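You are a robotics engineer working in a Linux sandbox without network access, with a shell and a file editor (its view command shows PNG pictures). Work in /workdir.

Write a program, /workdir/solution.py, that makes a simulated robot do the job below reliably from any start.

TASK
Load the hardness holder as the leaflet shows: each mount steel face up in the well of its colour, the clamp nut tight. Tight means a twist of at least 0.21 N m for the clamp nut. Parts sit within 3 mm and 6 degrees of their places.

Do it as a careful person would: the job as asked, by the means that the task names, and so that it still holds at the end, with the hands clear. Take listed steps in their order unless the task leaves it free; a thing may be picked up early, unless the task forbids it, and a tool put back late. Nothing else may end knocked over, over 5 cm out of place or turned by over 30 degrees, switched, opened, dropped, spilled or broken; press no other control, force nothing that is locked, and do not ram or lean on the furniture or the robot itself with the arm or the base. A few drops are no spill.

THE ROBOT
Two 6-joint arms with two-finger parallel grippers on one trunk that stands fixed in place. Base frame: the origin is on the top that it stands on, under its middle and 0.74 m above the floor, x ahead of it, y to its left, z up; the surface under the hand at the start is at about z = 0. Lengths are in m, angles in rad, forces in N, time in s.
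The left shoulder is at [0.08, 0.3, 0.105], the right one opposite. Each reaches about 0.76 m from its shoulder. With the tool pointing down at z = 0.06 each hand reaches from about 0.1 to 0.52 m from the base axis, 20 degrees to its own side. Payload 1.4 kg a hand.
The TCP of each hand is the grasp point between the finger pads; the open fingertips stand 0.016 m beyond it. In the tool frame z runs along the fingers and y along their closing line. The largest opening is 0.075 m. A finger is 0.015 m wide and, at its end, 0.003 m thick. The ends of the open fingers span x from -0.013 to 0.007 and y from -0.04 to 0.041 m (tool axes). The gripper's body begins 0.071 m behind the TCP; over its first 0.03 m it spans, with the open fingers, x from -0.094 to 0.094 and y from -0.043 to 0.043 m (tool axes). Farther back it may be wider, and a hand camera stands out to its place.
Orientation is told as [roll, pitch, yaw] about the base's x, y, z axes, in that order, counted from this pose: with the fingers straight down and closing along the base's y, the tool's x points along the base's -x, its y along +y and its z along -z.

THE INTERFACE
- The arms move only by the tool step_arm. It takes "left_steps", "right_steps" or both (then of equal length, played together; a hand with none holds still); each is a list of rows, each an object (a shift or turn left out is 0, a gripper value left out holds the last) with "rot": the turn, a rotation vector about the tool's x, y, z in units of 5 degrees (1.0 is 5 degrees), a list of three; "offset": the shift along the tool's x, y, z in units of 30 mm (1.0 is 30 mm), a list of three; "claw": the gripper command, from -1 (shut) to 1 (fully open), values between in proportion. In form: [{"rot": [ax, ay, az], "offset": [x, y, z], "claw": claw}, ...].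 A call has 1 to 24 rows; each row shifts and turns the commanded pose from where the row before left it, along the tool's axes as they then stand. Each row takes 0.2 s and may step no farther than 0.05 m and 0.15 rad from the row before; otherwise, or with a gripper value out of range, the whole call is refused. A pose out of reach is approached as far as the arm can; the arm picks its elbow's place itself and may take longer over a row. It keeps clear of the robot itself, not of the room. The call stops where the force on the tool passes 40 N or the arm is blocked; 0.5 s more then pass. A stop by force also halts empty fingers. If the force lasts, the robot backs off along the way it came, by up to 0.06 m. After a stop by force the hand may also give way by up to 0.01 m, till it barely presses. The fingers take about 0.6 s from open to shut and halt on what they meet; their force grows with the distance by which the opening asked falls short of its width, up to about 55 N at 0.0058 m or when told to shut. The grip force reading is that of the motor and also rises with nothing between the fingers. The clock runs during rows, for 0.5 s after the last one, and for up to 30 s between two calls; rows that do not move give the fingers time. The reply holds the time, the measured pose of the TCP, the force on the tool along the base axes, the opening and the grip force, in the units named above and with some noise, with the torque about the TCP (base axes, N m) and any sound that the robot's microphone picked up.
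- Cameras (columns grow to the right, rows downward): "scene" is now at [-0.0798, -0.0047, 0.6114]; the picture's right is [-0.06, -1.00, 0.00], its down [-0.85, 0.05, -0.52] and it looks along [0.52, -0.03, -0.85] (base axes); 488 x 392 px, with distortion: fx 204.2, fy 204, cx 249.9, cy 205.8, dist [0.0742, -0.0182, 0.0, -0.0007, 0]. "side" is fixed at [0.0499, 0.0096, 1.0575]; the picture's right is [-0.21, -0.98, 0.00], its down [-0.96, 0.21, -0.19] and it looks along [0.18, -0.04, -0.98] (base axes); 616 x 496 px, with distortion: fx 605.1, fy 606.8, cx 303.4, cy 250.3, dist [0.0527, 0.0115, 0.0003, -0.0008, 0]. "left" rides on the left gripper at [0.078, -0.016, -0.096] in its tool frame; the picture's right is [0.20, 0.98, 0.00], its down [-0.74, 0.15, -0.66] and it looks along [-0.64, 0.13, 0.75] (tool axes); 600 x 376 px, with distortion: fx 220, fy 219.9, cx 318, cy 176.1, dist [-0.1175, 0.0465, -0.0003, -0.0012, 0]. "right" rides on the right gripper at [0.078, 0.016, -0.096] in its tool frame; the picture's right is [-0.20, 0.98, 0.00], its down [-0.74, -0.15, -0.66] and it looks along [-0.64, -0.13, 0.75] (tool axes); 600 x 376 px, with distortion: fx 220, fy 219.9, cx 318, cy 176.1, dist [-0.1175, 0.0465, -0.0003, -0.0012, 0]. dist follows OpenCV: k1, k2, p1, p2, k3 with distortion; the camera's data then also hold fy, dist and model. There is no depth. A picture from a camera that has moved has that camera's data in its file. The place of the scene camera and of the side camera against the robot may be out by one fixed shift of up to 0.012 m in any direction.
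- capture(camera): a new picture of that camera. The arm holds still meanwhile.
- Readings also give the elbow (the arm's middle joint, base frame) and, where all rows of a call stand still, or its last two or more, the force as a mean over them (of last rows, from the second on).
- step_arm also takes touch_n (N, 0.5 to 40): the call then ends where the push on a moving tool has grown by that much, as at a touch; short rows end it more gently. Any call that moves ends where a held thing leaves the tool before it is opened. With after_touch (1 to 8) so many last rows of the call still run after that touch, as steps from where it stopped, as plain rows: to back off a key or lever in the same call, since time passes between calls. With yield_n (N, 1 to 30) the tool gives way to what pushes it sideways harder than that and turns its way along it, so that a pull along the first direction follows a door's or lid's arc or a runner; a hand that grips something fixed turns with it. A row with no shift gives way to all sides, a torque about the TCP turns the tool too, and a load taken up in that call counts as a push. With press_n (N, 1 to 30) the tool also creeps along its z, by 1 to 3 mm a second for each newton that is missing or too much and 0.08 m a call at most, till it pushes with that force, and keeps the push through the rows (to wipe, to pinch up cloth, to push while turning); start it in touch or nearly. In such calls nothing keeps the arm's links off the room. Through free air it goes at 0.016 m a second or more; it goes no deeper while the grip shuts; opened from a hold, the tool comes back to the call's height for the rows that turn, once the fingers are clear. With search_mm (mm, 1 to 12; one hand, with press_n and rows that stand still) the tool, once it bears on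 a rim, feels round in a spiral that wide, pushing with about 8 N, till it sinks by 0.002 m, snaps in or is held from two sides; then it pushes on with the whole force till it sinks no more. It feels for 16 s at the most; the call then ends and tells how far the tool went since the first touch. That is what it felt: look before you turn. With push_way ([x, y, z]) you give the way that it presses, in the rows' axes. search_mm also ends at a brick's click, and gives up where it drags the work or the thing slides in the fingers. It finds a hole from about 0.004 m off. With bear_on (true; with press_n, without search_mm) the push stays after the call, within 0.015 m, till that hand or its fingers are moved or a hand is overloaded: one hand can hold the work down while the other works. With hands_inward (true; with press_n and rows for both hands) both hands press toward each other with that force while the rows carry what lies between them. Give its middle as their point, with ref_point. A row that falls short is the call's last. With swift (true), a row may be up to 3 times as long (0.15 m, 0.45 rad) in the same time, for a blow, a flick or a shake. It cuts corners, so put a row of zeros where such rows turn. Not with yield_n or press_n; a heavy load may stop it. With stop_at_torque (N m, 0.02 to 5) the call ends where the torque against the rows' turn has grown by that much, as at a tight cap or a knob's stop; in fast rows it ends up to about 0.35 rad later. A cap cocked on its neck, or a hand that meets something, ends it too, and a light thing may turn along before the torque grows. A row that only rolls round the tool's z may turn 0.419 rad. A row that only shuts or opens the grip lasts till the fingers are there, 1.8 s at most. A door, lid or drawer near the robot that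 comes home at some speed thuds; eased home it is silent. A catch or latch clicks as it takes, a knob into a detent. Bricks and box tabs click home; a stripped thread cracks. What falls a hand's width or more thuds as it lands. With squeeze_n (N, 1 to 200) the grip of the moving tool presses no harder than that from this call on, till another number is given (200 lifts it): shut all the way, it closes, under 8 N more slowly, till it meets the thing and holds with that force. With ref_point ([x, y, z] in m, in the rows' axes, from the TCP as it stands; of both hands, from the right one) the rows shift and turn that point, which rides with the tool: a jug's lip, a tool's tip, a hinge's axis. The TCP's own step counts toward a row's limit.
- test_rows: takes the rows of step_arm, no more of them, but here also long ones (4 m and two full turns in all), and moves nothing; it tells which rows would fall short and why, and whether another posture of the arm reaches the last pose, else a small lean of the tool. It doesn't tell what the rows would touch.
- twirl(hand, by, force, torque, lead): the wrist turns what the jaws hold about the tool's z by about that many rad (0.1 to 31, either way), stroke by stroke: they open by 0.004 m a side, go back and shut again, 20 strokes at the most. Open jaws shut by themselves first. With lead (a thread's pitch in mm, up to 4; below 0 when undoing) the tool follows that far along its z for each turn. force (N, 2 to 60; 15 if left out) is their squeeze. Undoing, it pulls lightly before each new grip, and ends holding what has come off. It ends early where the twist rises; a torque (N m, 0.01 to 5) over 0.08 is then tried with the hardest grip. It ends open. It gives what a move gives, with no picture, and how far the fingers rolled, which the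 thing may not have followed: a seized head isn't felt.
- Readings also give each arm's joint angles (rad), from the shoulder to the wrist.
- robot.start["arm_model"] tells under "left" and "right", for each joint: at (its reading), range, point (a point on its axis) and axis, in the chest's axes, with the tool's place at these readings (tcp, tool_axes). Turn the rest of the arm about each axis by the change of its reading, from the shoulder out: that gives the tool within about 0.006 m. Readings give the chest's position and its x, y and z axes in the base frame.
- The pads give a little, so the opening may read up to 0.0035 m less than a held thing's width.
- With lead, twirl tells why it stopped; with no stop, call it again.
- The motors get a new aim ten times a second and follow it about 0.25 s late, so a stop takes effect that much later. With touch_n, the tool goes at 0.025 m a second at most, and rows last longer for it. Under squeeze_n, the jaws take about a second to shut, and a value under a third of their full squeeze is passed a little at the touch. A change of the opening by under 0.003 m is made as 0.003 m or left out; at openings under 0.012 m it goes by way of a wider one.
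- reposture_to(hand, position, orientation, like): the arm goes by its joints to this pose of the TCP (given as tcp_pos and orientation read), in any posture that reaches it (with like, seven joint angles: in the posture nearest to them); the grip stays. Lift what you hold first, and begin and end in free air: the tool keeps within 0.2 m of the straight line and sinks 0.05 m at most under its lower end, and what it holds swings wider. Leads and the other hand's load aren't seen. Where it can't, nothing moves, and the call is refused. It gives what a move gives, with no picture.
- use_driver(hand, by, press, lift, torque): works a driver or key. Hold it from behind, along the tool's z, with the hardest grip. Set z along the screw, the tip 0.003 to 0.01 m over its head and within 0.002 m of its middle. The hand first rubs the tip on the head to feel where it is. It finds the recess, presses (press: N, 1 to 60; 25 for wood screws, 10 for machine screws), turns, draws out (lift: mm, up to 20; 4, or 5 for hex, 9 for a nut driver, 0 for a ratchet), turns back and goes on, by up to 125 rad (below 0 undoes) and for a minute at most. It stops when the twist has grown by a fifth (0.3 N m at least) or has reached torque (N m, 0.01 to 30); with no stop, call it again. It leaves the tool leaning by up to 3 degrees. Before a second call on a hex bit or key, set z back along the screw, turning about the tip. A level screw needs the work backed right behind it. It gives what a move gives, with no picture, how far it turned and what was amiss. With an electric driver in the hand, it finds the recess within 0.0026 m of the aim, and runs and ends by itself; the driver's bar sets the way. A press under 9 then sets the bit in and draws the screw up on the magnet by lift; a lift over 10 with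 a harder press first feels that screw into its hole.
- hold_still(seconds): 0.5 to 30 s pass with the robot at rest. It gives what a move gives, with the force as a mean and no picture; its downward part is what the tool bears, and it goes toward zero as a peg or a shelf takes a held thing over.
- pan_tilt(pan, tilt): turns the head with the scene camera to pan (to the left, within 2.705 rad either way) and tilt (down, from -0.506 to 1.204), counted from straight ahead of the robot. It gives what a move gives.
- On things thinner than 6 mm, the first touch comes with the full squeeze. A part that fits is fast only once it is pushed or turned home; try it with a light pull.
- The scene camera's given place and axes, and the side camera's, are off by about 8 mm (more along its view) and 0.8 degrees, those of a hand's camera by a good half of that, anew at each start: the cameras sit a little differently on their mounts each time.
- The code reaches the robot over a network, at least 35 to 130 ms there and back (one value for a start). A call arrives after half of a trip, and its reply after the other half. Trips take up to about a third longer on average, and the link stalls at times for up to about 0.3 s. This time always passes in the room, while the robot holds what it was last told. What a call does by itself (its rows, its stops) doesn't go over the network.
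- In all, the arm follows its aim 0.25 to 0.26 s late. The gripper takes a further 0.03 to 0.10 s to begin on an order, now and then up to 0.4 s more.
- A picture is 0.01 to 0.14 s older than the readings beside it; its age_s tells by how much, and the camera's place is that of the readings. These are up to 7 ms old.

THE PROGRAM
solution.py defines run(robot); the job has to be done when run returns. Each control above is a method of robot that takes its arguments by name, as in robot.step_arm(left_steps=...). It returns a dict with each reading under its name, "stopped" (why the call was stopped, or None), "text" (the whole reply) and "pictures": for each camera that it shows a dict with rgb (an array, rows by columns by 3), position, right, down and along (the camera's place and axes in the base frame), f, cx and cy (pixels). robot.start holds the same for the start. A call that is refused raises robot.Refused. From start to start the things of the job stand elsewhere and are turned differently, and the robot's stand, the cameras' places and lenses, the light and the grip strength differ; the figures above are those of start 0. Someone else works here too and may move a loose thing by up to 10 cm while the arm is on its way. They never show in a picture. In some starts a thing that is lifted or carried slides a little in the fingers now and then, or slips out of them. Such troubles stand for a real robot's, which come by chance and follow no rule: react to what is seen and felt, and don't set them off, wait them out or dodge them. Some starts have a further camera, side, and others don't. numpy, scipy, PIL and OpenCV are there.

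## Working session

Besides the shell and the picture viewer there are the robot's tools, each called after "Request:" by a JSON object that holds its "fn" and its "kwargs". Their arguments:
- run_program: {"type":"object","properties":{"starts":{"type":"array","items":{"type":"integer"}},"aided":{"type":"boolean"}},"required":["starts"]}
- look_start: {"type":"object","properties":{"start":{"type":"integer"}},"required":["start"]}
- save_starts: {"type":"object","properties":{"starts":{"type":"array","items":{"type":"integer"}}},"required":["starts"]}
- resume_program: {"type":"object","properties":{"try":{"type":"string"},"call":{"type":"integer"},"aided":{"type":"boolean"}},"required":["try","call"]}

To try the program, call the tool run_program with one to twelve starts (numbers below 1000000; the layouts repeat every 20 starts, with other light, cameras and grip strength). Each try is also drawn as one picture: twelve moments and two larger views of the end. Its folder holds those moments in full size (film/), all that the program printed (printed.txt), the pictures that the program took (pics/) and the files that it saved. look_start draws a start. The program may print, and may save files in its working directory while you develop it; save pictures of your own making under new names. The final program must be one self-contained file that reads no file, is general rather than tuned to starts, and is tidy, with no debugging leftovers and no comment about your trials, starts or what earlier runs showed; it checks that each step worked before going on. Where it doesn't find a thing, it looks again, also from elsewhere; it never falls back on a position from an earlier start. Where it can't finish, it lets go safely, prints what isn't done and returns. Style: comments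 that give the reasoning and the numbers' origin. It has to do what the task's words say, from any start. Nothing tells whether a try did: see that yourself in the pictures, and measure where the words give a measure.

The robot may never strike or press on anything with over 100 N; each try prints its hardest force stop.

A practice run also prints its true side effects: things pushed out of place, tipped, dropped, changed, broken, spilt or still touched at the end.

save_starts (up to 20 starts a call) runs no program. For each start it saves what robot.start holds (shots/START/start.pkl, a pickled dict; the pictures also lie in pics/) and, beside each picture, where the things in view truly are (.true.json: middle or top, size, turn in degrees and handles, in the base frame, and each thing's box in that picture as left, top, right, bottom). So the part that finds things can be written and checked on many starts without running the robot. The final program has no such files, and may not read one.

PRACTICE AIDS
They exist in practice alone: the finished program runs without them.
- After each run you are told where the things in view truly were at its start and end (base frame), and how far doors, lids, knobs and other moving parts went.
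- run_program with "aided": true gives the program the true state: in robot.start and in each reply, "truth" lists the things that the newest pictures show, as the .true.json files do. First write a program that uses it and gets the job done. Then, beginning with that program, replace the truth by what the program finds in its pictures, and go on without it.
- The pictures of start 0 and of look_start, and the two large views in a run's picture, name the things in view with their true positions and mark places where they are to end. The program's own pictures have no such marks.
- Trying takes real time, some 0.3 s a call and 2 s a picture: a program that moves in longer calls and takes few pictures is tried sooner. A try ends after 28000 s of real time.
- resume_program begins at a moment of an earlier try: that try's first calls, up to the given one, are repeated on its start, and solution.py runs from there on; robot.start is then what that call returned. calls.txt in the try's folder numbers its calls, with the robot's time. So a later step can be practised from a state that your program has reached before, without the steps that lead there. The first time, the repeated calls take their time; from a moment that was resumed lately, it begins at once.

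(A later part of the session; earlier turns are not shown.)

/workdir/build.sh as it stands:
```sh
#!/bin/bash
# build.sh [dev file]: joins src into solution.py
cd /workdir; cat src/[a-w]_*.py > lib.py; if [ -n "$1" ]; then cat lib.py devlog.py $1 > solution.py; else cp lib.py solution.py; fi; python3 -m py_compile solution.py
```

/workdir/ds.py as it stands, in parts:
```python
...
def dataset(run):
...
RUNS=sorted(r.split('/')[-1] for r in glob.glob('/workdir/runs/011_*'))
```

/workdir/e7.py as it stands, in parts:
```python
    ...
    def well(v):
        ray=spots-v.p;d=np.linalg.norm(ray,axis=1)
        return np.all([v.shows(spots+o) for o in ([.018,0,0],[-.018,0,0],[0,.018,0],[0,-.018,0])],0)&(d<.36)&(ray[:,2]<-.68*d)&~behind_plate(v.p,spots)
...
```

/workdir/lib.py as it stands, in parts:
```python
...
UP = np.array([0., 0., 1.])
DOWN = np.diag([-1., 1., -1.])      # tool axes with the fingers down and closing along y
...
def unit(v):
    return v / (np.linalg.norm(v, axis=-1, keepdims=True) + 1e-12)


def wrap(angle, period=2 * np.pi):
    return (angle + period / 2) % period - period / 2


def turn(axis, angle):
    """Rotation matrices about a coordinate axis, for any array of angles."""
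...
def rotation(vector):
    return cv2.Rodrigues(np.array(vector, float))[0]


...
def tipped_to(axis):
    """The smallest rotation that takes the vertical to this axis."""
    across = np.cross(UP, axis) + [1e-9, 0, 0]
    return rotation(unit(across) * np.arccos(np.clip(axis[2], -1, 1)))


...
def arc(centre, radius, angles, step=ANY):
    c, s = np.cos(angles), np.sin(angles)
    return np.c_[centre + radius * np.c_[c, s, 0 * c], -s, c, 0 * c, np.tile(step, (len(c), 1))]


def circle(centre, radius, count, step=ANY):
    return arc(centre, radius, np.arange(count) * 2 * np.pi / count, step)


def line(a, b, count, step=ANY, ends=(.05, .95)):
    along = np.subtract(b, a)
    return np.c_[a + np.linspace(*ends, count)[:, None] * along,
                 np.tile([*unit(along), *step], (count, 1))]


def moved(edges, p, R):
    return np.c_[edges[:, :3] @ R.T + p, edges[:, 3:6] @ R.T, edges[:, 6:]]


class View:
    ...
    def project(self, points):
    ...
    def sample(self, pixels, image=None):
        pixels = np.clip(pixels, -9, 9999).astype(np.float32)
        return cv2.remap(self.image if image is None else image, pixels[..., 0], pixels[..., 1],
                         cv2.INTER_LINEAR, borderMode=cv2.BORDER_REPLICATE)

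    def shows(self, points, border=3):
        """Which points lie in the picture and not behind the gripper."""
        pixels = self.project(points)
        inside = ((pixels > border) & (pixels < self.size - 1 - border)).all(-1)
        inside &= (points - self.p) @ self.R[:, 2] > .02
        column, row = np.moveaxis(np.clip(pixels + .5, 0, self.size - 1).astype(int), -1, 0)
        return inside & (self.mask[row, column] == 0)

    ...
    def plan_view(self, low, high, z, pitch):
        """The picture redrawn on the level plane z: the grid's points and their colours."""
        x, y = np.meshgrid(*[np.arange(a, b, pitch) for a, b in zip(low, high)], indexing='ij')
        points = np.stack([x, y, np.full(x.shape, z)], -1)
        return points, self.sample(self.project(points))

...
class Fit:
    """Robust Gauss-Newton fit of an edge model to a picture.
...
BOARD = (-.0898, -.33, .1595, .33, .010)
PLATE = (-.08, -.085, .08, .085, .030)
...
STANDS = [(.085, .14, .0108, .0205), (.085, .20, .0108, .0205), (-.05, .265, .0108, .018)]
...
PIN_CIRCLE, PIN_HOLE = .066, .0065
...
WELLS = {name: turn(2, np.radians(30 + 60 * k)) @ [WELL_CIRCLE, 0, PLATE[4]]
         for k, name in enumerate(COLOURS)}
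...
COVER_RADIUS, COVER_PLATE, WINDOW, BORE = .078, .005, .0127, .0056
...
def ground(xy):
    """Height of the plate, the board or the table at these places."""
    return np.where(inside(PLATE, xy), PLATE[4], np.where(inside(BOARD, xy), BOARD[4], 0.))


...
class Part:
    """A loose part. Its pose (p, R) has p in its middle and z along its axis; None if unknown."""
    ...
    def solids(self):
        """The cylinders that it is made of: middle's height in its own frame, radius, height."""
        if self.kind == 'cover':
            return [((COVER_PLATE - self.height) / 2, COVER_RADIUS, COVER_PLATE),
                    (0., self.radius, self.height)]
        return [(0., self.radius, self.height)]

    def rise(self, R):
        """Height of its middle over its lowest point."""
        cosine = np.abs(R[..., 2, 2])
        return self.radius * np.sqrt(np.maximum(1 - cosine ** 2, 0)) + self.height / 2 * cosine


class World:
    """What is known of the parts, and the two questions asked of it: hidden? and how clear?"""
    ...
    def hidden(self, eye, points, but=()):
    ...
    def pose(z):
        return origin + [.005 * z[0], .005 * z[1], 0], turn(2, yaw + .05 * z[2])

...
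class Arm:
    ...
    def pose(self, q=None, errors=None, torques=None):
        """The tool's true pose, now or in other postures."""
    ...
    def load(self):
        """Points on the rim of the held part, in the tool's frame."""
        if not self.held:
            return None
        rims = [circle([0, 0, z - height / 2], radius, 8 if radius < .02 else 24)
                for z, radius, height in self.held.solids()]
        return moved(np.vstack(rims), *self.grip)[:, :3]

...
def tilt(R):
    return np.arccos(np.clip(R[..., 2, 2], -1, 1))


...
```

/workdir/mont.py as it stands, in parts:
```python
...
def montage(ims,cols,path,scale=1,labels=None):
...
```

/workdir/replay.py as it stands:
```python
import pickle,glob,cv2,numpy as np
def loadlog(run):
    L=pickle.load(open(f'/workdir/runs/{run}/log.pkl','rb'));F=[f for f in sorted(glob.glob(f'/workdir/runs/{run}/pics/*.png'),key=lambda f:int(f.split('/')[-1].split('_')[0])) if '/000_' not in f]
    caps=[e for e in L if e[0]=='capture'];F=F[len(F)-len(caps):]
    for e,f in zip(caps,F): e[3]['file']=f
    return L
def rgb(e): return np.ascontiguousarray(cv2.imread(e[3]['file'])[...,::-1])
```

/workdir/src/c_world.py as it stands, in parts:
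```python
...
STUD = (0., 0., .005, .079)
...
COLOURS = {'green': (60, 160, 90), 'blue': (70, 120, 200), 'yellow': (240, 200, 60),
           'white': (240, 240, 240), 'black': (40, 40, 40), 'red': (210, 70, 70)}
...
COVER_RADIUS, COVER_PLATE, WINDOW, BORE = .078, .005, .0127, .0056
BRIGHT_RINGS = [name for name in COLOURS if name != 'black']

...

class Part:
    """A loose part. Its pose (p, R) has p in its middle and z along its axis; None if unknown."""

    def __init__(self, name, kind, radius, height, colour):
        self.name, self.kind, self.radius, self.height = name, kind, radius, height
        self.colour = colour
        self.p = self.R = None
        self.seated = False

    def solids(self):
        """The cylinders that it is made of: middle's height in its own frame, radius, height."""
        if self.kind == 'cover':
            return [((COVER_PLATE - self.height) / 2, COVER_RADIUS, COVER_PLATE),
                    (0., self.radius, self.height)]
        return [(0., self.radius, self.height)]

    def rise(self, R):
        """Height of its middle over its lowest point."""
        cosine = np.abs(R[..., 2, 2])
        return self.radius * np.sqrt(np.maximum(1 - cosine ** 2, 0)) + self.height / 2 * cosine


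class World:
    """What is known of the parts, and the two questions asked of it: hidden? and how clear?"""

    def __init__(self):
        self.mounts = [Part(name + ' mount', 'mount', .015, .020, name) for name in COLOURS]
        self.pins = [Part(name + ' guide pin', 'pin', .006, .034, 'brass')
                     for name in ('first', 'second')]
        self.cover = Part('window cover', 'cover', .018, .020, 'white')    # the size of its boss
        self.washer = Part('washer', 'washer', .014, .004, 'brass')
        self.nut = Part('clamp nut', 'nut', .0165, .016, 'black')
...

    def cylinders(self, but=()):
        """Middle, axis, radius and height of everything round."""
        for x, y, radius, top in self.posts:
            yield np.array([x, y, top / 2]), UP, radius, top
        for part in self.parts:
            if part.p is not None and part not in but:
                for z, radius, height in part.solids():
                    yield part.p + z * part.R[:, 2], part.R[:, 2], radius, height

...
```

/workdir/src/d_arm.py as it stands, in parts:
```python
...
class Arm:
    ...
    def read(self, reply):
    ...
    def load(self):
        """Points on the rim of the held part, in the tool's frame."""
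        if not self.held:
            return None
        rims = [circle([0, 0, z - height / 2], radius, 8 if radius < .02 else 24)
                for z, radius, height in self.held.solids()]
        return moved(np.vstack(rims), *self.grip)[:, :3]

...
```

```bash
cd /workdir && cat > src/e_track.py <<'E'
# ------------------------------------------------------------------------------------------------
# Measuring a part in a picture
# ------------------------------------------------------------------------------------------------

def outline(part, eye):
    """The part's visible edges in its own frame, for an eye given in that frame."""
    radius, half = part.radius, part.height / 2
    bearing, aside = np.arctan2(eye[1], eye[0]), np.hypot(eye[0], eye[1])
    # The side faces the eye within `spread` of its bearing.
    spread = np.arccos(min(radius / max(aside, 1e-6), 1))
    count = 12 if radius < .01 else 28
    edges = []
    if part.kind == 'cover':
        top = COVER_PLATE - half
        far = bearing + np.pi + np.linspace(-1.4, 1.4, 40)
        near = bearing + np.linspace(-1.4, 1.4, 10)
        edges = [arc([0, 0, top], COVER_RADIUS, far),
                 arc([0, 0, -half], COVER_RADIUS, far[::2] - np.pi), arc([0, 0, half], BORE, near)]
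        edges += [arc(well * [1, 1, 0] + top * UP, WINDOW, near) for well in WELLS.values()]
        edges += [circle([x, 0, top], PIN_HOLE, 16) for x in (-PIN_CIRCLE, PIN_CIRCLE)]
        return np.vstack(edges)
    for end in (1, -1):
        # The rims are chamfered by 0.5 mm.
        centre, rim = [0, 0, end * (half - .0002)], radius - .0001
        if end * eye[2] > half:
            edges.append(circle(centre, rim, count))
        else:
            edges.append(arc(centre, rim, bearing + spread * np.linspace(-.9, .9, count // 2)))
    # Seen from along the axis, the sides shrink to nothing.
    sides = int(part.height * aside / np.linalg.norm(eye) / .0025)
    for angle in (bearing - spread, bearing + spread)[:2 * (sides > 1)]:
        foot = radius * np.array([np.cos(angle), np.sin(angle), 0])
        edges.append(line(foot - half * UP, foot + half * UP, sides, ends=(.12, .88)))
    return np.vstack(edges)


def refit(view, world, part, pose, shifts, turns, reaches=(4, 3, 2, 2)):
    """Fit the part near a pose. It may move by about these shifts (m) and turns (rad)."""
    p, R = pose
    shifts, turns = np.reshape(shifts, (-1, 3)), np.reshape(turns, (-1, 3))
    edges = outline(part, R.T @ (view.p - p))

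    def pose_at(z):
        return p + z[:len(shifts)] @ shifts, rotation(z[len(shifts):] @ turns) @ R

    # So small a move hardly changes what is hidden.
    free = ~world.hidden(view.p, moved(edges, p, R)[:, :3], [part])
    fit = Fit(view, lambda z: moved(edges, *pose_at(z)), len(shifts) + len(turns), reaches,
              lambda points: view.shows(points) & free)
    fit.p, fit.R = pose_at(fit.z)
    return fit


def facing(view, p, R):
    """The part's axes, turned over if need be so that z is the end that faces the camera."""
    return R if (view.p - p) @ R[:, 2] > 0 else R @ DOWN


def face_marks(view, part, p, R):
    """Read the end face z of a part: is there a mount's steel on it, or a bore?

    The steel is a bolt cut lengthwise: a T, 19 mm long, with a head of 17 by 5 mm and a shank 9 mm
    wide. Gives the shares of the face's colour variance that a T and that a bore explain, and the
    axes turned so that x runs from the T's head to its end. None if the face is not in view.
    """
    grid = np.mgrid[-.0125:.0126:.0005, -.0125:.0126:.0005].reshape(2, -1).T
    grid = grid[np.linalg.norm(grid, axis=1) < .0128]
    points = p + np.c_[grid, np.full(len(grid), part.height / 2)] @ R.T
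    seen = view.shows(points)
    if seen.mean() < .7 or unit(view.p - p) @ R[:, 2] < .3:
        return None
    grid, colours = grid[seen], view.sample(view.project(points[seen])[None])[0]
    colours = colours - colours.mean(0)
    angles = np.radians(np.arange(0, 360, 2))
    along = np.outer(np.cos(angles), grid[:, 0]) + np.outer(np.sin(angles), grid[:, 1])
    across = np.abs(np.outer(np.cos(angles), grid[:, 1]) - np.outer(np.sin(angles), grid[:, 0]))
    depth = np.maximum(np.minimum(.0095 - np.abs(along), .0045 - across),
                       np.minimum(.0025 - np.abs(along + .007), .0085 - across))
    shape = np.tanh(np.vstack([depth, .005 - np.linalg.norm(grid, axis=1)]) / .0008)
    shape = unit(shape - shape.mean(1, keepdims=True))
    # A floor of 2 grey levels keeps the grain of a plain face from counting as a pattern.
    share = ((shape @ colours) ** 2).sum(1) / ((colours ** 2).sum() + 4 * colours.size)
    return share[:-1].max(), share[-1], R @ turn(2, angles[share[:-1].argmax()])


E
cat > src/f_find.py <<'E'
# ------------------------------------------------------------------------------------------------
# Finding parts
# ------------------------------------------------------------------------------------------------

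# Each colour's range of hue (degrees), and the way in log RGB that it differs from board and table.
HUES = {'green': (125, 165), 'blue': (200, 235), 'red': (-12, 12), 'yellow': (41, 62),
        'brass': (29, 58)}
STANDS_OUT = {'green': (-1, 1, 0), 'blue': (-1, 0, 1), 'red': (1, -1, 0), 'yellow': (.5, .5, -1),
              'brass': (.5, .5, -1), 'white': (0, .5, .5), 'black': (-.5, -.5, 0)}
# Where parts can be, as a box: the board and 12 cm around it, but not behind the leaflet's foot.
BENCH = (-.21, -.45, .19, .45)
SHIFTS = np.mgrid[-5:6, -5:6, 0:1].reshape(3, -1).T * .0016


def blobs(view, part, count=4):
    """Places where a patch of the part's size and colour stands out on nearly all sides."""
    pitch, radius = .002, part.solids()[0][1]
    points, image = view.plan_view(BENCH[:2], BENCH[2:], BOARD[4] + .7 * part.solids()[0][2], pitch)
    level = np.log(image + 8) @ np.float32(STANDS_OUT[part.colour])
    middle, soft = (cv2.GaussianBlur(level, (0, 0), size / pitch) for size in (.45 * radius, .003))
    shifts = (circle([0, 0, 0], radius + .011, 12)[:, :2] / pitch).round().astype(int)
    around = np.sort([np.roll(soft, shift, (0, 1)) for shift in shifts], 0)[-4]
    contrast = (middle - around) * view.shows(points, 6)
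    contrast *= np.linalg.norm(points - view.p, axis=-1) < .42
    peaks = (contrast == cv2.dilate(contrast, np.ones((11, 11)))) & (contrast > .05)
    return points[peaks][contrast[peaks].argsort()[::-1][:count]]


def resting_poses(view, part, spot):
    """The poses in which the part could rest on the line of sight to a spot, with their odds."""
    headings = np.radians(np.arange(0, 360, 20))
    if part.kind == 'cover':
        attitudes = turn(2, np.radians(np.arange(0, 180, 5)))
    else:
        leans = (.4, .6, np.pi / 2) if part.kind != 'pin' else (1.3, np.pi / 2)
        attitudes = [np.eye(3)] + [turn(2, heading) @ turn(1, lean) for lean in leans
                                   for heading in (headings if lean < 1.5 else headings / 2)]
    levels = [0, BOARD[4], PLATE[4]] + [STANDS[2][3]] * (part.kind == 'washer')
    for R, level in itertools.product(attitudes, levels):
        p = view.p + (spot - view.p) * (level + part.rise(R) - view.p[2]) / (spot[2] - view.p[2])
        # What is under the part and at its two ends; the place is still unsure by some mm.
        reach = np.hypot(part.radius, part.height / 2) * unit(R[:, 2] * [1, 1, 0])
        under = ground(p + .006 * np.array([[1, 1, 0], [-1, 1, 0], [1, -1, 0], [-1, -1, 0]]))
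        if level == STANDS[2][3]:
            if R[2, 2] == 1 and np.linalg.norm(p[:2] - STANDS[2][:2]) < .012:
                yield p, R, 1.
        elif R[2, 2] == 1:
            if level == under.max():
                yield p, R, 1.
        elif R[2, 2] < .01:
            if level in under:
                yield p, R, .9
        elif level == ground(p + reach):
            # A part leans only on something: mostly a step, seldom cloth or another part.
            yield p, R, .95 if ground(p - reach) > level else .75


def match(view, world, part, spot):
    """The resting pose near a spot whose outline fits the picture best, as a Fit, or None."""
    tries = []
    for p, R, odds in resting_poses(view, part, spot):
        edges = moved(outline(part, R.T @ (view.p - p)), p, R)
        edges = edges[view.shows(edges[:, :3])]
        if len(edges) < 12:
            continue
        pixels, normals = view.normals(edges)
        pixels = pixels + (view.project(p + SHIFTS) - view.project(p))[:, None]
        step = normals * max(1, .001 * view.focal[0] / np.linalg.norm(p - view.p))
        across, along = (np.linalg.norm(view.sample(pixels + way) - view.sample(pixels - way),
                                        axis=-1) for way in (step, step[:, ::-1] * [-1, 1]))
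        merit = ((across - along) / (across + 20)).mean(1)
        tries.append((odds * merit.max(), p + SHIFTS[merit.argmax()], R, odds))
    tries.sort(key=lambda entry: -entry[0])
    fits = []
    for _, p, R, odds in tries[:2] + [entry for entry in tries[2:] if entry[2][2, 2] == 1][:1]:
        turns = np.diag([.02, .02, .05]) if part.kind == 'cover' else .1 * np.eye(3) * (odds < 1)
        for reaches in ((3, 2), (2, 2)):
            fit = refit(view, world, part, (p, R), np.diag([.002, .002, .0003 + .001 * (odds < 1)]),
                        turns[turns.any(1)], reaches)
            p, R = fit.p, fit.R
        fit.score = odds * fit.support * min(fit.in_view / .7, 1)
        fits.append(fit)
    return max(fits, key=lambda fit: fit.score, default=None)


def likeness(view, part, p, R):
    """How well (0 to 1) the colour and the end face of what is seen there suit the part."""
    R, (middle, radius, height) = facing(view, p, R), part.solids()[0]
    eye = R.T @ (view.p - p)
    # The face's rim and the side, each by its share of the view, against a circle round it all.
    face, side = np.abs(unit(eye)[2]) * radius, np.linalg.norm(unit(eye)[:2]) * height
    own = np.vstack([
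        circle([0, 0, middle + height / 2], .85 * radius, int(30 * face / (face + side))),
        arc([0, 0, middle], radius, np.arctan2(eye[1], eye[0])
            + np.linspace(-.8, .8, int(30 * side / (face + side))))])
    halo = moved(circle([0, 0, 0], np.hypot(radius, height / 2) + .004, 24), p,
                 tipped_to(unit(view.p - p)))[:, :3]
    own, halo = (points[view.shows(points)] for points in (moved(own, p, R)[:, :3], halo))
    if min(len(own), len(halo)) < 8:
        return 0.
    own, halo = (np.median(view.sample(view.project(points)[None])[0], 0) for points in (own, halo))
    hue, saturation, _ = cv2.cvtColor(own[None, None], cv2.COLOR_RGB2HSV)[0, 0]
    suits = np.clip(np.log((own + 8) / (halo + 8)) @ STANDS_OUT[part.colour] / .15, 0, 1)
    if part.colour in HUES:
        low, high = HUES[part.colour]
        suits *= np.clip(1 + ((high - low) / 2 - abs(wrap(hue - (low + high) / 2, 360))) / 5, 0, 1)
        suits *= np.clip((saturation - .12) / .1, 0, 1)
    else:
        suits *= np.clip((.33 - saturation) / .1, 0, 1)
    # Black mount and nut, and yellow mount and washer, differ mainly in what is on their faces.
    marks = face_marks(view, part, p, R) if part.kind in ('mount', 'washer', 'nut') else None
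    if marks:
        lead = (marks[0] - marks[1]) * (1 if part.kind == 'mount' else -1)
        suits *= np.clip(.85 + lead, .4, 1)
    return suits


def sight(view, world, part, spot):
    """Match the part near a spot and score the result, from 0 to 1. None if nothing fits."""
    fit = match(view, world, part, spot)
    if fit:
        fit.score *= likeness(view, part, fit.p, fit.R)
        # Empty wells and pin stands are round as well.
        decoys = [well[:2] for well in WELLS.values()] + [post[:2] for post in world.posts[:3]]
        if np.linalg.norm(fit.p[:2] - decoys, axis=1).min() < .01 and part.colour != 'brass' \
                and part.kind != 'cover':
            fit.score *= part.kind == 'mount' and part.colour in HUES
    return fit


E
./build.sh e7.py; cat > t9.py <<'E'
from ds import *
from lib import *
import sys,time
from multiprocessing import Pool
def one(run):
    V,T=dataset(run);w=World();out=[];t0=time.time()
    for part in w.mounts+[w.pins[0],w.cover,w.washer,w.nut]:
        for i,v in enumerate(V):
            for s in blobs(v,part):
                f=sight(v,w,part,s)
                if f and f.score>.15: out.append(dict(kind=part.kind,colour=part.colour,view=i,p=f.p,R=f.R,score=f.score,support=f.support,spot=s,d=np.linalg.norm(v.p-f.p),trusted=v.trusted))
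    return run,out,T,time.time()-t0
if __name__=='__main__':
    cv2.setNumThreads(1)
    with Pool(2) as P: res=P.map(one,RUNS)
    pickle.dump(res,open('v/det.pkl','wb'))
E
cat > t10.py <<'E'
from ds import *
res=pickle.load(open('v/det.pkl','rb'))
for run,out,T,dt in res:
    s=f'{run[-2:]} {dt:.0f}s '
    for key in dict.fromkeys((t['kind'],t['colour']) for t in T):
        ts=[t for t in T if (t['kind'],t['colour'])==key];D=[d for d in out if (d['kind'],d['colour'])==key]
        s+=' |'+key[0][0]+key[1][:3]
        for t in ts:
            g=[d for d in D if np.linalg.norm((d['p']-t['p'])[:2])<.012]
            if not g: s+=' MISS';continue
            b=max(g,key=lambda d:d['score']);e=np.degrees(np.arccos(min(1,abs(b['R'][2,2]))))-t['tilt'];ep=np.linalg.norm(b['p']-t['p'])*1e3
            s+=' %d'%(100*b['score'])+('' if abs(e)<6 else '(T%+d)'%e)+('' if ep<4 else '(%dmm)'%ep)
        f=[d for d in D if all(np.linalg.norm((d['p']-t['p'])[:2])>=.012 for t in ts) and (key[0]=='cover' or np.linalg.norm((d['p']-[t for t in T if t['kind']=='cover'][0]['p'])[:2])>.078)]
        if f:
            b=max(f,key=lambda d:d['score'])
            if b['score']>.4: s+=' !%d@%d,%d'%(100*b['score'],*(b['p'][:2]*1e3))
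    print(s)
E
export OMP_NUM_THREADS=1 OPENBLAS_NUM_THREADS=1; time python3 t9.py; python3 t10.py
```

```text
21 28s  |mbla 84 !53@83,276 |mred 90 !58@48,-42 |mgre 88 !48@48,9 |mblu 90 !69@55,395 |myel 87 !46@-46,17 |mwhi 90 !50@-81,236 |pbra 75 80 !60@-112,32 |cwhi 93 |wbra 74 !56@-68,454 |nbla 70(T+34)(9mm) !57@138,222
22 29s  |mbla 84 !49@-219,-223 |mred 94 !49@53,-42 |mgre 79 !57@54,23 |mblu 91 !50@0,47 |myel 89 !56@-40,30 |mwhi 82(6mm) !57@-68,-12 |pbra 88 75(14mm) !51@123,-66 |cwhi 91 !42@175,-85 |wbra 81 !62@-48,221 |nbla 64 !60@-197,419
23 36s  |mbla 83 !56@38,-20 |mred 87 !45@40,-22 |mgre 83 !46@40,24 |mblu 93 !60@-64,390 |myel 76 !54@-55,15 |mwhi 90 !60@-79,-268 |pbra 86 90 !72@-28,103 |cwhi MISS |wbra 82 !63@13,125 |nbla 68 !56@120,260
24 34s  |mbla 80 !57@165,-117 |mred 90 !49@52,-22 |mgre 83 !63@34,25 |mblu 93 !55@-3,41 |myel 86 !59@36,-429 |mwhi 84 !70@139,-68 |pbra 84 75 !64@-40,-461 |cwhi 94 |wbra 80 !51@34,-441 |nbla 61 !48@-193,-275
25 40s  |mbla 69(T+32)(5mm) !57@37,-20 |mred 79 !46@39,-28 |mgre 91 !54@-56,222 |mblu 88 !56@45,396 |myel 88 !60@25,-428 |mwhi 86 !58@-75,321 |pbra 85 89 !75@-30,-471 |cwhi MISS |wbra 82 !58@29,-443 |nbla 61 !64@-194,419
26 30s  |mbla 87 !53@129,94 |mred 91 !44@39,-27 |mgre 84 !48@31,29 |mblu 95 !56@-2,45 |myel 87 !48@31,-431 |mwhi 84 !43@200,93 |pbra 90 84 !69@-49,264 |cwhi MISS |wbra 77 !62@27,-445 |nbla 49 !49@-202,-187
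27 35s  |mbla 71 !58@-85,-237 |mred 92 !51@35,-24 |mgre 81 !44@35,26 |mblu 95 !46@1,47 |myel 90 !51@7,-432 |mwhi 85 !61@202,-72 |pbra 90 87 !63@-18,-470 |cwhi 94 |wbra 84 !85@-45,169 |nbla 68 !64@87,294
28 32s  |mbla 60 !53@-203,-196 |mred 90 !57@50,-13 |mgre 82(T+15)(5mm) !45@49,20 |mblu 92 !58@160,407 |myel 85 !52@48,-452 |mwhi 88 !49@-203,-232 |pbra 83 80 !60@-42,265 |cwhi 93 |wbra 77 !62@-116,-10 |nbla 67 !54@-49,-256
31 29s  |mbla MISS !48@-119,30 |mred 94 !44@53,-18 |mgre 75 !46@48,31 |mblu 87 !48@3,57 |myel 86 !49@-50,265 |mwhi 87 |pbra 88 90 !70@141,51 |cwhi 93 |wbra 81(4mm) !58@25,-437 |nbla 77 !55@-192,265
32 31s  |mbla 81 !61@-92,150 |mred 87 !47@56,-28 |mgre 84 !61@38,15 |mblu 96 !67@-5,387 |myel 84 !51@133,16 |mwhi 90(4mm) !50@-74,280 |pbra 92 84 !63@36,332 |cwhi 94 |wbra 73 !54@164,-235 |nbla 66 !54@-96,163
33 40s  |mbla 83 !57@29,255 |mred 83 !59@38,-28 |mgre 73 !45@42,19 |mblu 94 !53@0,44 |myel 93 !55@26,-429 |mwhi 92 !66@44,-92 |pbra 91 76 !60@27,-424 |cwhi 73 |wbra 75 !70@26,-437 |nbla 59(T+39)(11mm) !72@-201,-321
36 33s  |mbla 44(10mm) !57@47,404 |mred 89 !68@36,-34 |mgre 88 !52@54,38 |mblu 91 !63@40,399 |myel 92 !50@43,-439 |mwhi 88 !61@203,195 |pbra 89 84 !66@23,-436 |cwhi 93 |wbra 74 !69@-115,119 |nbla 62 !42@-110,-15
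real	3m31.602s
user	6m21.699s
sys	0m15.762s
```

```bash
cd /workdir && export OMP_NUM_THREADS=1 OPENBLAS_NUM_THREADS=1; cat > t11.py <<'E'
from ds import *
from lib import *
D=[dataset(r) for r in RUNS];w=World()
for kind,rs,hs in (('nut',(.015,.0155,.016,.0165,.017),(.014,.016,.018)),('washer',(.0135,.014,.0145),(.003,.004,.005))):
  for r in rs:
    row=[]
    for h in hs:
        part=Part('',kind,r,h,'black');S_=[]
        for V,T in D:
            t=[t for t in T if t['kind']==kind][0]
            for v in V:
                if t['tilt']<3 and v.trusted and v.shows(t['p'],25) and np.linalg.norm(v.p-t['p'])<.3:
                    f=refit(v,w,part,(t['p'],np.eye(3)),np.diag([.003,.003,.0002]),[])
                    if f.in_view>.9:S_.append(f.support)
        row.append(np.mean(S_)*100)
    print(kind,r,np.array(row),len(S_))
from mont import montage
L=loadlog('010_start15');c={e[1]:e for e in L if e[0]=='capture'}
montage([rgb(c[18])[120:220,400:500],rgb(c[16])[100:200,390:490]]+[rgb(c[n])[0:200,:] for n in ()],2,'v/a.png',4)
E
python3 t11.py
```

```text
nut 0.015 [40.9 41.6 43.3] 16
nut 0.0155 [43.8 46.5 48.4] 16
nut 0.016 [51.6 54.1 52.5] 16
nut 0.0165 [61.3 61.1 59.7] 16
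nut 0.017 [71.4 68.2 67.8] 16
washer 0.0135 [61.4 59.9 61.1] 10
washer 0.014 [72.  74.7 75.4] 10
washer 0.0145 [87.1 86.9 84.9] 10
```

View /workdir/v/a.png

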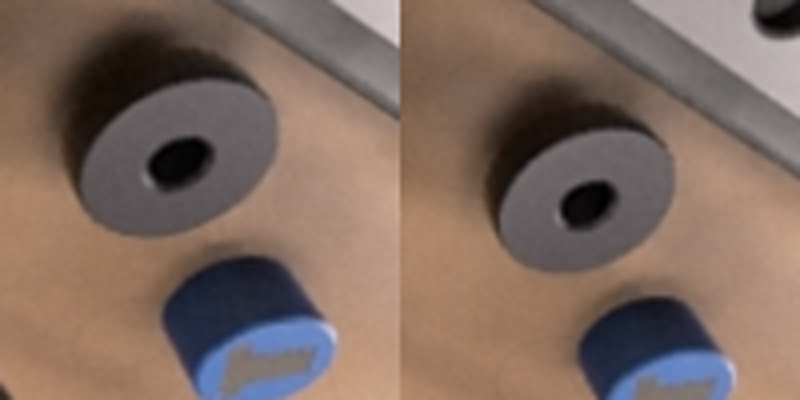

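```bash
cd /workdir && export OMP_NUM_THREADS=1 OPENBLAS_NUM_THREADS=1; sed -i "s/(.015,.0155,.016,.0165,.017),(.014,.016,.018)/(.017,.0175,.018,.0185),(.010,.013,.016)/; s/(.0135,.014,.0145),/(.0145,.015,.0155),/" t11.py && sed -i '/^from mont/,$d' t11.py && cat >> t11.py <<'E'
from mont import montage
C=[]
for V,T in D:
    t=[t for t in T if t['kind']=='nut'][0]
    for v in V:
        if v.shows(t['p'],20):
            r=v.p-t['p'];d=np.linalg.norm(r);C.append((r[2]/d+2*d,v,t))
C.sort(key=lambda c:c[0]);ims=[]
for _,v,t in C[:10]:
    im=cv2.resize(cv2.getRectSubPix(v.rgb,(60,60),tuple(map(float,v.project(t['p'])))),None,fx=4,fy=4,interpolation=cv2.INTER_CUBIC);ims.append((255*(im/255)**.55).astype(np.uint8))
montage(ims,5,'v/a.png',1)
E
python3 t11.py
```

```text
nut 0.017 [65.4 72.1 68.2] 16
nut 0.0175 [78.2 76.9 70. ] 16
nut 0.018 [80.5 71.2 67.6] 16
nut 0.0185 [70.8 62.4 60. ] 16
washer 0.0145 [87.1 86.9 84.9] 10
washer 0.015 [84.9 81.3 78.2] 10
washer 0.0155 [73.  68.6 65.2] 10
```

View /workdir/v/a.png

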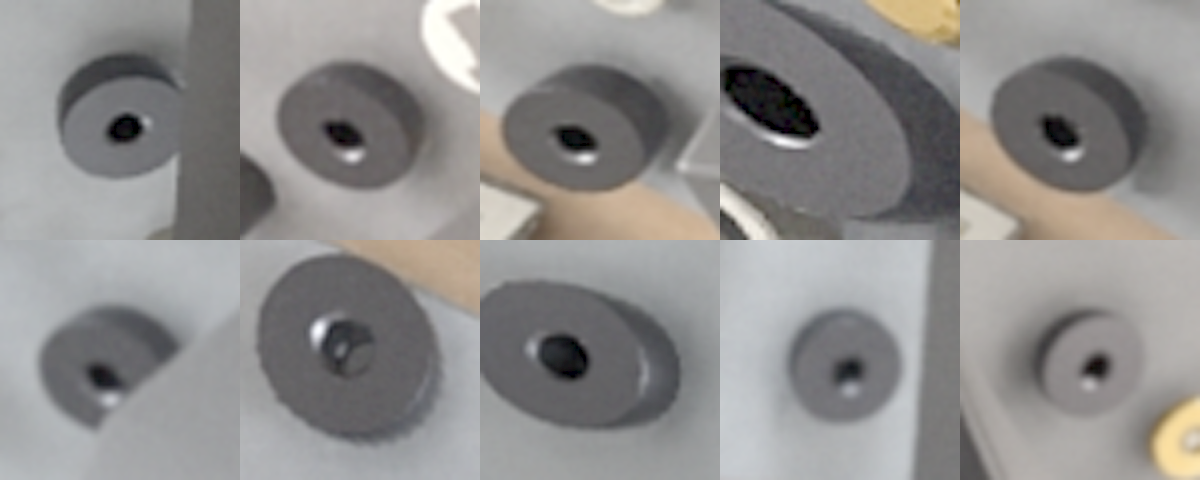

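```bash
cd /workdir && export OMP_NUM_THREADS=1 OPENBLAS_NUM_THREADS=1; python3 - <<'E'
s=open('src/c_world.py').read()
a=s.index('class Part:');b=s.index('    def cylinders(')
s=s[:a]+'''class Part:
    """A loose part. Its pose (p, R) has p in its middle and z along its axis; None if unknown."""

    def __init__(self, name, kind, colour):
        self.name, self.kind, self.colour, self.solids = name, kind, colour, SOLIDS[kind]
        # The radius by which it is gripped, and its whole height.
        self.radius = self.solids[kind == 'cover'][1]
        self.height = self.solids[-1][2]
        self.p = self.R = None
        self.seated = False

    def rise(self, R):
        """Height of its middle over its lowest point."""
        cosine = R[..., 2, 2]
        return np.max([radius * np.sqrt(np.maximum(1 - cosine ** 2, 0)) - middle * cosine
                       + height / 2 * np.abs(cosine) for middle, radius, height in self.solids], 0)


class World:
    """What is known of the parts, and the two questions asked of it: hidden? and how clear?"""

    def __init__(self):
        self.mounts = [Part(name + ' mount', 'mount', name) for name in COLOURS]
        self.pins = [Part(name + ' guide pin', 'pin', 'brass') for name in ('first', 'second')]
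        self.cover = Part('window cover', 'cover', 'white')
        self.washer = Part('washer', 'washer', 'brass')
        self.nut = Part('clamp nut', 'nut', 'black')
        self.parts = self.mounts + self.pins + [self.cover, self.washer, self.nut]
        self.posts = [STUD] + STANDS

'''+s[b:]
s=s.replace("part.solids()","part.solids")
s=s.replace("BRIGHT_RINGS = [","""# Each kind of part as cylinders on one axis, the widest first: middle, radius and height.
SOLIDS = {'mount': [(0, .015, .020)], 'pin': [(0, .006, .034)], 'washer': [(0, .0146, .004)],
          'cover': [(-.0075, COVER_RADIUS, COVER_PLATE), (0, .018, .020)],
          'nut': [(.0025, .0175, .011), (0, .011, .016)]}
BRIGHT_RINGS = [""",1)
open('src/c_world.py','w').write(s)
s=open('src/d_arm.py').read().replace("self.held.solids()","self.held.solids");open('src/d_arm.py','w').write(s)
s=open('src/e_track.py').read()
s=s.replace("    radius, half = part.radius, part.height / 2\n","    middle, radius, height = part.solids[0]\n    eye, half = eye - middle * UP, height / 2\n")
s=s.replace("""        top = COVER_PLATE - half
""","""        top = middle + half
""").replace("arc([0, 0, -half], COVER_RADIUS, far[::2] - np.pi), arc([0, 0, half], BORE, near)]","arc([0, 0, middle - half], COVER_RADIUS, far[::2] - np.pi),\n                 arc([0, 0, part.height / 2], BORE, near)]")
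s=s.replace("sides = int(part.height * aside","sides = int(height * aside")
s=s.replace("""ends=(.12, .88)))
    return np.vstack(edges)""","""ends=(.12, .88)))
    return moved(np.vstack(edges), middle * UP, np.eye(3))""")
open('src/e_track.py','w').write(s)
s=open('src/f_find.py').read()
a=s.index('def blobs');b=s.index('def resting_poses')
s=s[:a]+'''def has_colour(colours, name):
    """How well (0 to 1) colours have a part's hue, or its want of one. Glare pales them a lot."""
    hsv = cv2.cvtColor(colours.reshape(1, -1, 3), cv2.COLOR_RGB2HSV).reshape(colours.shape)
    hue, saturation = hsv[..., 0], hsv[..., 1]
    if name not in HUES:
        return np.clip((.36 - saturation) / .1, 0, 1)
    low, high = HUES[name]
    beyond = np.abs(wrap(hue - (low + high) / 2, 360)) - (high - low) / 2
    return np.clip(1 - beyond / 5, 0, 1) * np.clip((saturation - .12) / .1, 0, 1)


def standing_out(colours, name):
    return np.log(colours + 8) @ np.float32(STANDS_OUT[name])


def blobs(view, part, count=4):
    """Places where a patch of the part's size and colour stands out on most sides."""
    pitch, (_, radius, height) = .002, part.solids[0]
    points, image = view.plan_view(BENCH[:2], BENCH[2:], BOARD[4] + .7 * height, pitch)
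    seen = view.shows(points) & (np.linalg.norm(points - view.p, axis=-1) < .42)
    image = cv2.GaussianBlur(image, (0, 0), 1)
    level, own = standing_out(image, part.colour), has_colour(image, part.colour)
    total = sides = 0
    for way in circle([0, 0, 0], 1 / pitch, 16)[:, :2]:
        inner, outer = (tuple(np.round(way * r).astype(int)) for r in (radius - .004, radius + .008))
        both = np.roll(seen, inner, (0, 1)) & np.roll(seen, outer, (0, 1))
        contrast = np.roll(level, inner, (0, 1)) - np.roll(level, outer, (0, 1))
        total = total + both * np.roll(own, inner, (0, 1)) * np.clip(contrast / .25, -1, 1)
        sides = sides + both
    merit = cv2.GaussianBlur(total / np.maximum(sides, 12), (0, 0), 1.5)
    peaks = (merit == cv2.dilate(merit, np.ones((11, 11)))) & (merit > .35)
    return points[peaks][merit[peaks].argsort()[::-1][:count]]


'''+s[b:]
s=s.replace("for heading in (headings if lean < 1.5 else headings / 2)]","for heading in headings]")
a=s.index('def likeness');b=s.index('def sight')
s=s[:a]+'''def likeness(view, world, part, p, R):
    """How well (0 to 1) what is seen there suits the part, all round its outline and on its face."""
    middle, radius, height = part.solids[0]
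    rims = moved(np.vstack([circle([0, 0, middle + end * height / 2], radius, 40)
                            for end in (1, -1)]), p, R)[:, :3]
    pixels = view.project(rims)
    ways = circle([0, 0, 0], 1, 32)[:, :2]
    # The outermost point in each direction, and the colours 2 px (or 1.3 mm) to either side of it.
    outermost = (pixels @ ways.T).argmax(0)
    step = ways * max(2, .0013 * view.focal[0] / np.linalg.norm(p - view.p))
    inner, outer = view.sample(pixels[outermost] + np.array([-step, step]))
    seen = view.shows(rims[outermost]) & ~world.hidden(view.p, rims[outermost], [part])
    contrast = standing_out(inner, part.colour) - standing_out(outer, part.colour)
    suits = (seen * has_colour(inner, part.colour) * np.clip(contrast / .12, 0, 1)).sum() \\
        / max(seen.sum(), 20)
    # Black mount and nut, and yellow mount and washer, differ mainly in what is on their faces.
    if part.kind in ('mount', 'washer', 'nut'):
        marks = face_marks(view, part, p, facing(view, p, R))
        lead = (marks[0] - marks[1]) * (1 if part.kind == 'mount' else -1) if marks else 0
        suits *= np.clip(.8 + lead, .4, 1)
    return suits


def sight(view, world, part, spot):
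    """Match the part near a spot and score the result, from 0 to 1. None if nothing fits."""
    fit = match(view, world, part, spot)
    if fit:
        fit.score *= likeness(view, world, part, fit.p, fit.R)
    return fit


'''
open('src/f_find.py','w').write(s)
E
./build.sh e7.py; time python3 t9.py; python3 t10.py
```

```text
21 20s  |mbla 83 !58@-9,-56 |mred 91 !44@51,-15 |mgre 86 |mblu 85 |myel 84 |mwhi 90 |pbra 84 80 !59@-111,32 |cwhi 93 |wbra 81 |nbla 87 !48@11,-68
22 22s  |mbla 84 !78@-45,27 |mred 94 |mgre 48 !55@49,43 |mblu 91 |myel 82 |mwhi 80(6mm) !49@-68,-49 |pbra 88 76 !48@135,-83 |cwhi 95 |wbra 89(5mm) !40@127,-78 |nbla 91 !42@-2,-48
23 26s  |mbla 83 !62@-43,-24 |mred 85 |mgre 83 |mblu 85 |myel 67 |mwhi 83 !54@-79,-268 |pbra 86 90 !62@21,112 |cwhi 94 |wbra 83 |nbla 88 !41@-4,-57
24 25s  |mbla 82 !56@-8,-57 |mred 90 |mgre 82 !49@33,25 |mblu 84 !41@-10,395 |myel 79 |mwhi 84 |pbra 82 74 !54@27,122 |cwhi 93 |wbra 93 |nbla 85
25 30s  |mbla 59 !88@-45,26 |mred 80 |mgre 91 |mblu 88 |myel 89 |mwhi 86 !48@-61,321 |pbra 84 88 !50@-101,324 |cwhi 95 |wbra 85 |nbla 77 !44@-1,-47
26 25s  |mbla 87 !77@46,-28 |mred 90 |mgre 83 |mblu 92 |myel 86 |mwhi 79 |pbra 89 84 !41@7,336 |cwhi 94 |wbra 89 |nbla 73
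27 29s  |mbla 90 !56@0,-54 |mred 92 |mgre 70 |mblu 95 |myel 91 |mwhi 71 |pbra 89 87 !59@-18,-470 |cwhi 94 |wbra 83 |nbla 87 !51@148,264
28 26s  |mbla 59 !45@43,25 |mred 89 |mgre 79(T+17)(5mm) |mblu 91 |myel 85 |mwhi 88 !41@-80,305 |pbra 83 80 |cwhi 93 |wbra 81 |nbla 85 !43@-4,-57
31 25s  |mbla 86 !85@-47,-25 |mred 94 |mgre 40 |mblu 82 !42@5,59 |myel 78 |mwhi 88 |pbra 88 90 !44@29,-428 |cwhi 93 |wbra 79(10mm) !40@142,46 |nbla 77
32 25s  |mbla 82 !50@43,26 |mred 88 |mgre 86 |mblu 95 !44@-105,399 |myel 84 |mwhi 91(4mm) |pbra 89 85 !70@64,296 |cwhi 94 |wbra 86 |nbla 69 !49@6,-54
33 33s  |mbla 80 !79@-46,25 |mred 83 |mgre 81 |mblu 94 |myel 93 |mwhi 91 !42@135,159 |pbra 91 77 !48@-44,265 |cwhi 93 |wbra 74(8mm) |nbla 90 !44@6,-49
36 25s  |mbla 48 !78@45,-26 |mred 89 !43@35,-34 |mgre 88 !43@51,36 |mblu 90 |myel 91 |mwhi 81 |pbra 89 84 !54@25,-427 |cwhi 93 |wbra 87 !44@33,261 |nbla 90 !51@16,-64
real	2m43.556s
user	4m52.321s
sys	0m17.832s
```

```bash
cd /workdir && export OMP_NUM_THREADS=1 OPENBLAS_NUM_THREADS=1; cat > t12.py <<'E'
from ds import *
from lib import *
from mont import montage
ims=[];lab=[]
def draw(v,part,p,R,c,size=60):
    u=v.project(c);im=cv2.resize(cv2.getRectSubPix(v.rgb,(size,size),tuple(map(float,u))),None,fx=3,fy=3,interpolation=cv2.INTER_CUBIC)
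    for x in v.project(moved(outline(part,R.T@(v.p-p)),p,R)[:,:3]): cv2.circle(im,tuple(((x-u+size/2)*3).astype(int).tolist()),1,(255,0,255),-1)
    return im
for r,col in ((22,'green'),(31,'green'),(36,'black'),(23,'yellow'),(28,'black'),(25,'black')):
    V,T=dataset(f'011_start{r}');w=World();part=[m for m in w.mounts if m.colour==col][0];t=[t for t in T if t['kind']=='mount' and t['colour']==col][0];n=0
    for v in sorted(V,key=lambda v:np.linalg.norm(v.p-t['p'])):
        if v.shows(t['p'],15) and n<3:
            n+=1;B=blobs(v,part);B=[b for b in B if np.linalg.norm((b-t['p'])[:2])<.025]
            f=match(v,w,part,B[0] if B else t['p']);l=likeness(v,w,part,f.p,f.R)
            ims.append(draw(v,part,f.p,f.R,t['p']));lab.append('%s s%d l%d T%d'%('B' if B else '-',f.support*100,l*100,np.degrees(tilt(f.R))))
montage(ims,6,'v/a.png',1,lab)
E
python3 t12.py
```

```text
(no output)
```

View /workdir/v/a.png

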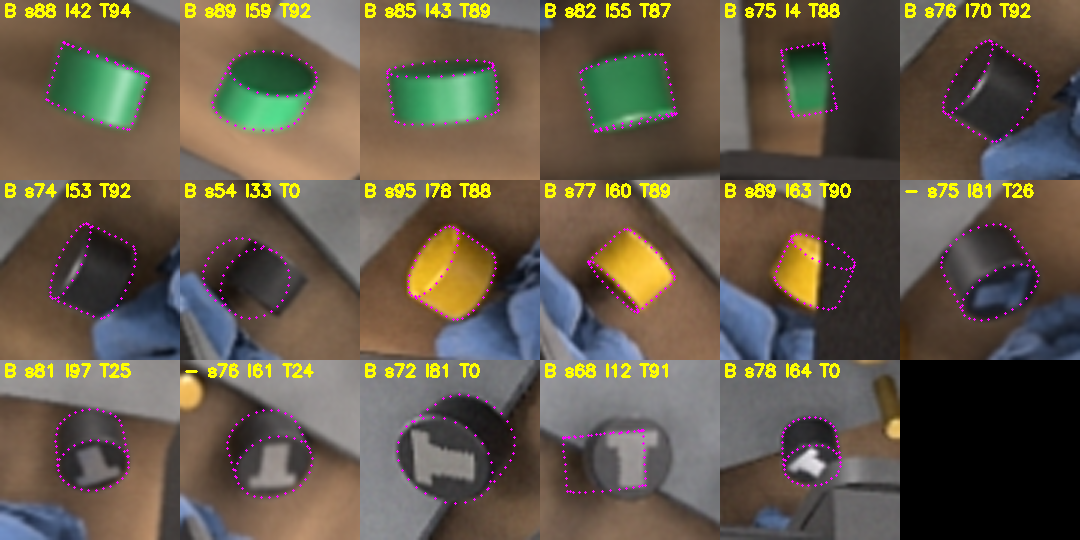

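```bash
cd /workdir && export OMP_NUM_THREADS=1 OPENBLAS_NUM_THREADS=1; python3 - <<'E'
s=open('src/f_find.py').read()
a=s.index("    pixels = view.project(rims)\n");b=s.index("    contrast = standing_out(inner")
s=s[:a]+'''    hull = cv2.convexHull(view.project(rims).astype(np.float32), returnPoints=False).ravel()
    hull = rims[np.r_[hull, hull[0]]]
    run = np.r_[0, np.linalg.norm(np.diff(view.project(hull), axis=0), axis=1).cumsum()]
    points = np.stack([np.interp(np.arange(32) / 32 * run[-1], run, c) for c in hull.T], 1)
    # The colours 2 px, or 1.3 mm if that is more, to either side of the silhouette.
    pixels = view.project(points)
    out = unit(np.roll(pixels, -1, 0) - np.roll(pixels, 1, 0))[:, ::-1] * [1, -1]
    step = out * max(2, .0013 * view.focal[0] / np.linalg.norm(p - view.p))
    inner, outer = view.sample(pixels + np.array([-step, step]))
    seen = view.shows(points) & ~world.hidden(view.p, points, [part])
'''+s[b:]
s=s.replace("np.clip(.8 + lead, .4, 1)","np.clip(.9 + lead, .4, 1)")
open('src/f_find.py','w').write(s)
E
./build.sh e7.py; cat > t13.py <<'E'
from ds import *
from lib import *
from mont import montage
D=[dataset(r) for r in RUNS];w=World();acc=[];st={}
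g=np.mgrid[-.015:.0151:.0002,-.015:.0151:.0002].transpose(1,2,0)
def T_edges(d):
    h0,h1,e,hw,sw=d
    return np.vstack([line([h0,-hw,0],[h0,hw,0],10,ends=(.1,.9)),line([e,-sw,0],[e,sw,0],5,ends=(.2,.8))]+[x for s in(1,-1) for x in(line([h1,s*sw,0],[e,s*sw,0],9,ends=(.15,.9)),line([h0,s*hw,0],[h1,s*hw,0],2,ends=(.3,.7)),line([h1,s*sw,0],[h1,s*hw,0],2,ends=(.4,.7)))])
for V,T in D:
    for t in T:
        if t['kind']!='mount' or t['tilt']>3: continue
        part=[m for m in w.mounts if m.colour==t['colour']][0]
        for v in V:
            d=np.linalg.norm(v.p-t['p'])
            if d>.36 or not v.shows(t['p'],20): continue
            f=refit(v,w,part,(t['p'],np.eye(3)),np.diag([.003,.003,.0005]),[])
            if f.support<.6 or f.in_view<.9:continue
            m=face_marks(v,part,f.p,f.R)
            if not m: continue
            Rt=turn(2,np.radians(t['yaw']+90));err=lambda R:np.degrees(wrap(np.arctan2(R[1,0],R[0,0])-np.radians(t['yaw']+90)))
            E=T_edges([-.0095,-.0045,.0095,.0085,.0045])
            F=Fit(v,lambda z:moved(E,f.p+[.0005*z[0],.0005*z[1],.01],m[2]@turn(2,.1*z[2])),3,(2,2,2))
            st.setdefault(t['colour'],[]).append([m[0],m[1],err(m[2]),err(m[2]@turn(2,.1*F.z[2])),F.support,d])
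            if d<.23 and m[0]>.6:
                im=v.sample(v.project(f.p+np.dstack([g,0*g[...,0]+.01])@Rt.T));c=np.median(im[50:100,65:85].reshape(-1,3),0);b=np.median(im[90:120,25:40].reshape(-1,3),0);acc.append((im-b)@(c-b)/((c-b)@(c-b)))
for k,a in st.items():
    a=np.array(a);ok=a[:,0]>.3;print(k,len(a),'share',np.percentile(a[:,0]*100,[0,10,50]),'err rms',np.sqrt((a[ok,2:4]**2).mean(0)),'mean',a[ok,2:4].mean(0),'max',np.abs(a[ok,2:4]).max(0),'sup',np.percentile(a[:,4]*100,[0,10,50]),'low',a[~ok][:,[0,3,4]]*[100,1,100])
M=np.median(acc,0);print(len(acc));cv2.imwrite('v/a.png',cv2.resize(np.clip(M*220+10,0,255).astype(np.uint8),None,fx=3,fy=3))
def ext(x): i=np.flatnonzero(x>.5);return (i[[0,-1]]+[-.5,.5])*.2-15
print('along',ext(M[:,70:81].mean(1)),'head across',ext(M[35:42].mean(0)),'shank',ext(M[70:105].mean(0)),'head along',ext(M[:,105:110].mean(1)))
E
python3 t13.py
```

```text
black 25 share [12.7 81.  89.2] err rms [0.8 0.7] mean [0.1 0.1] max [2.  1.5] sup [20.6 76.  90.8] low [[ 12.7 -68.6  20.6]]
red 36 share [41.1 76.2 84.7] err rms [0.7 1. ] mean [-0.2 -0.2] max [1.  2.4] sup [71.4 76.8 90.8] low []
green 20 share [77.2 78.9 84.2] err rms [1. 1.] mean [0.3 0.3] max [2.  1.9] sup [77.9 81.4 90.9] low []
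yellow 23 share [65.5 73.8 87. ] err rms [1.  0.7] mean [0.  0.2] max [2.  1.8] sup [82.7 87.6 93.8] low []
white 31 share [ 0.1 84.8 91.9] err rms [0.7 0.5] mean [-0.3  0.1] max [2.  1.4] sup [ 0.  89.6 94.8] low [[ 0.1 60.   0. ]]
blue 25 share [46.9 76.5 85.8] err rms [0.6 0.8] mean [0.2 0. ] max [1.  1.8] sup [76.6 80.  93.6] low []
12
along [-9.1 10.1] head across [-15.1  15.1] shank [-4.3 15.1] head along [-15.1  15.1]
```

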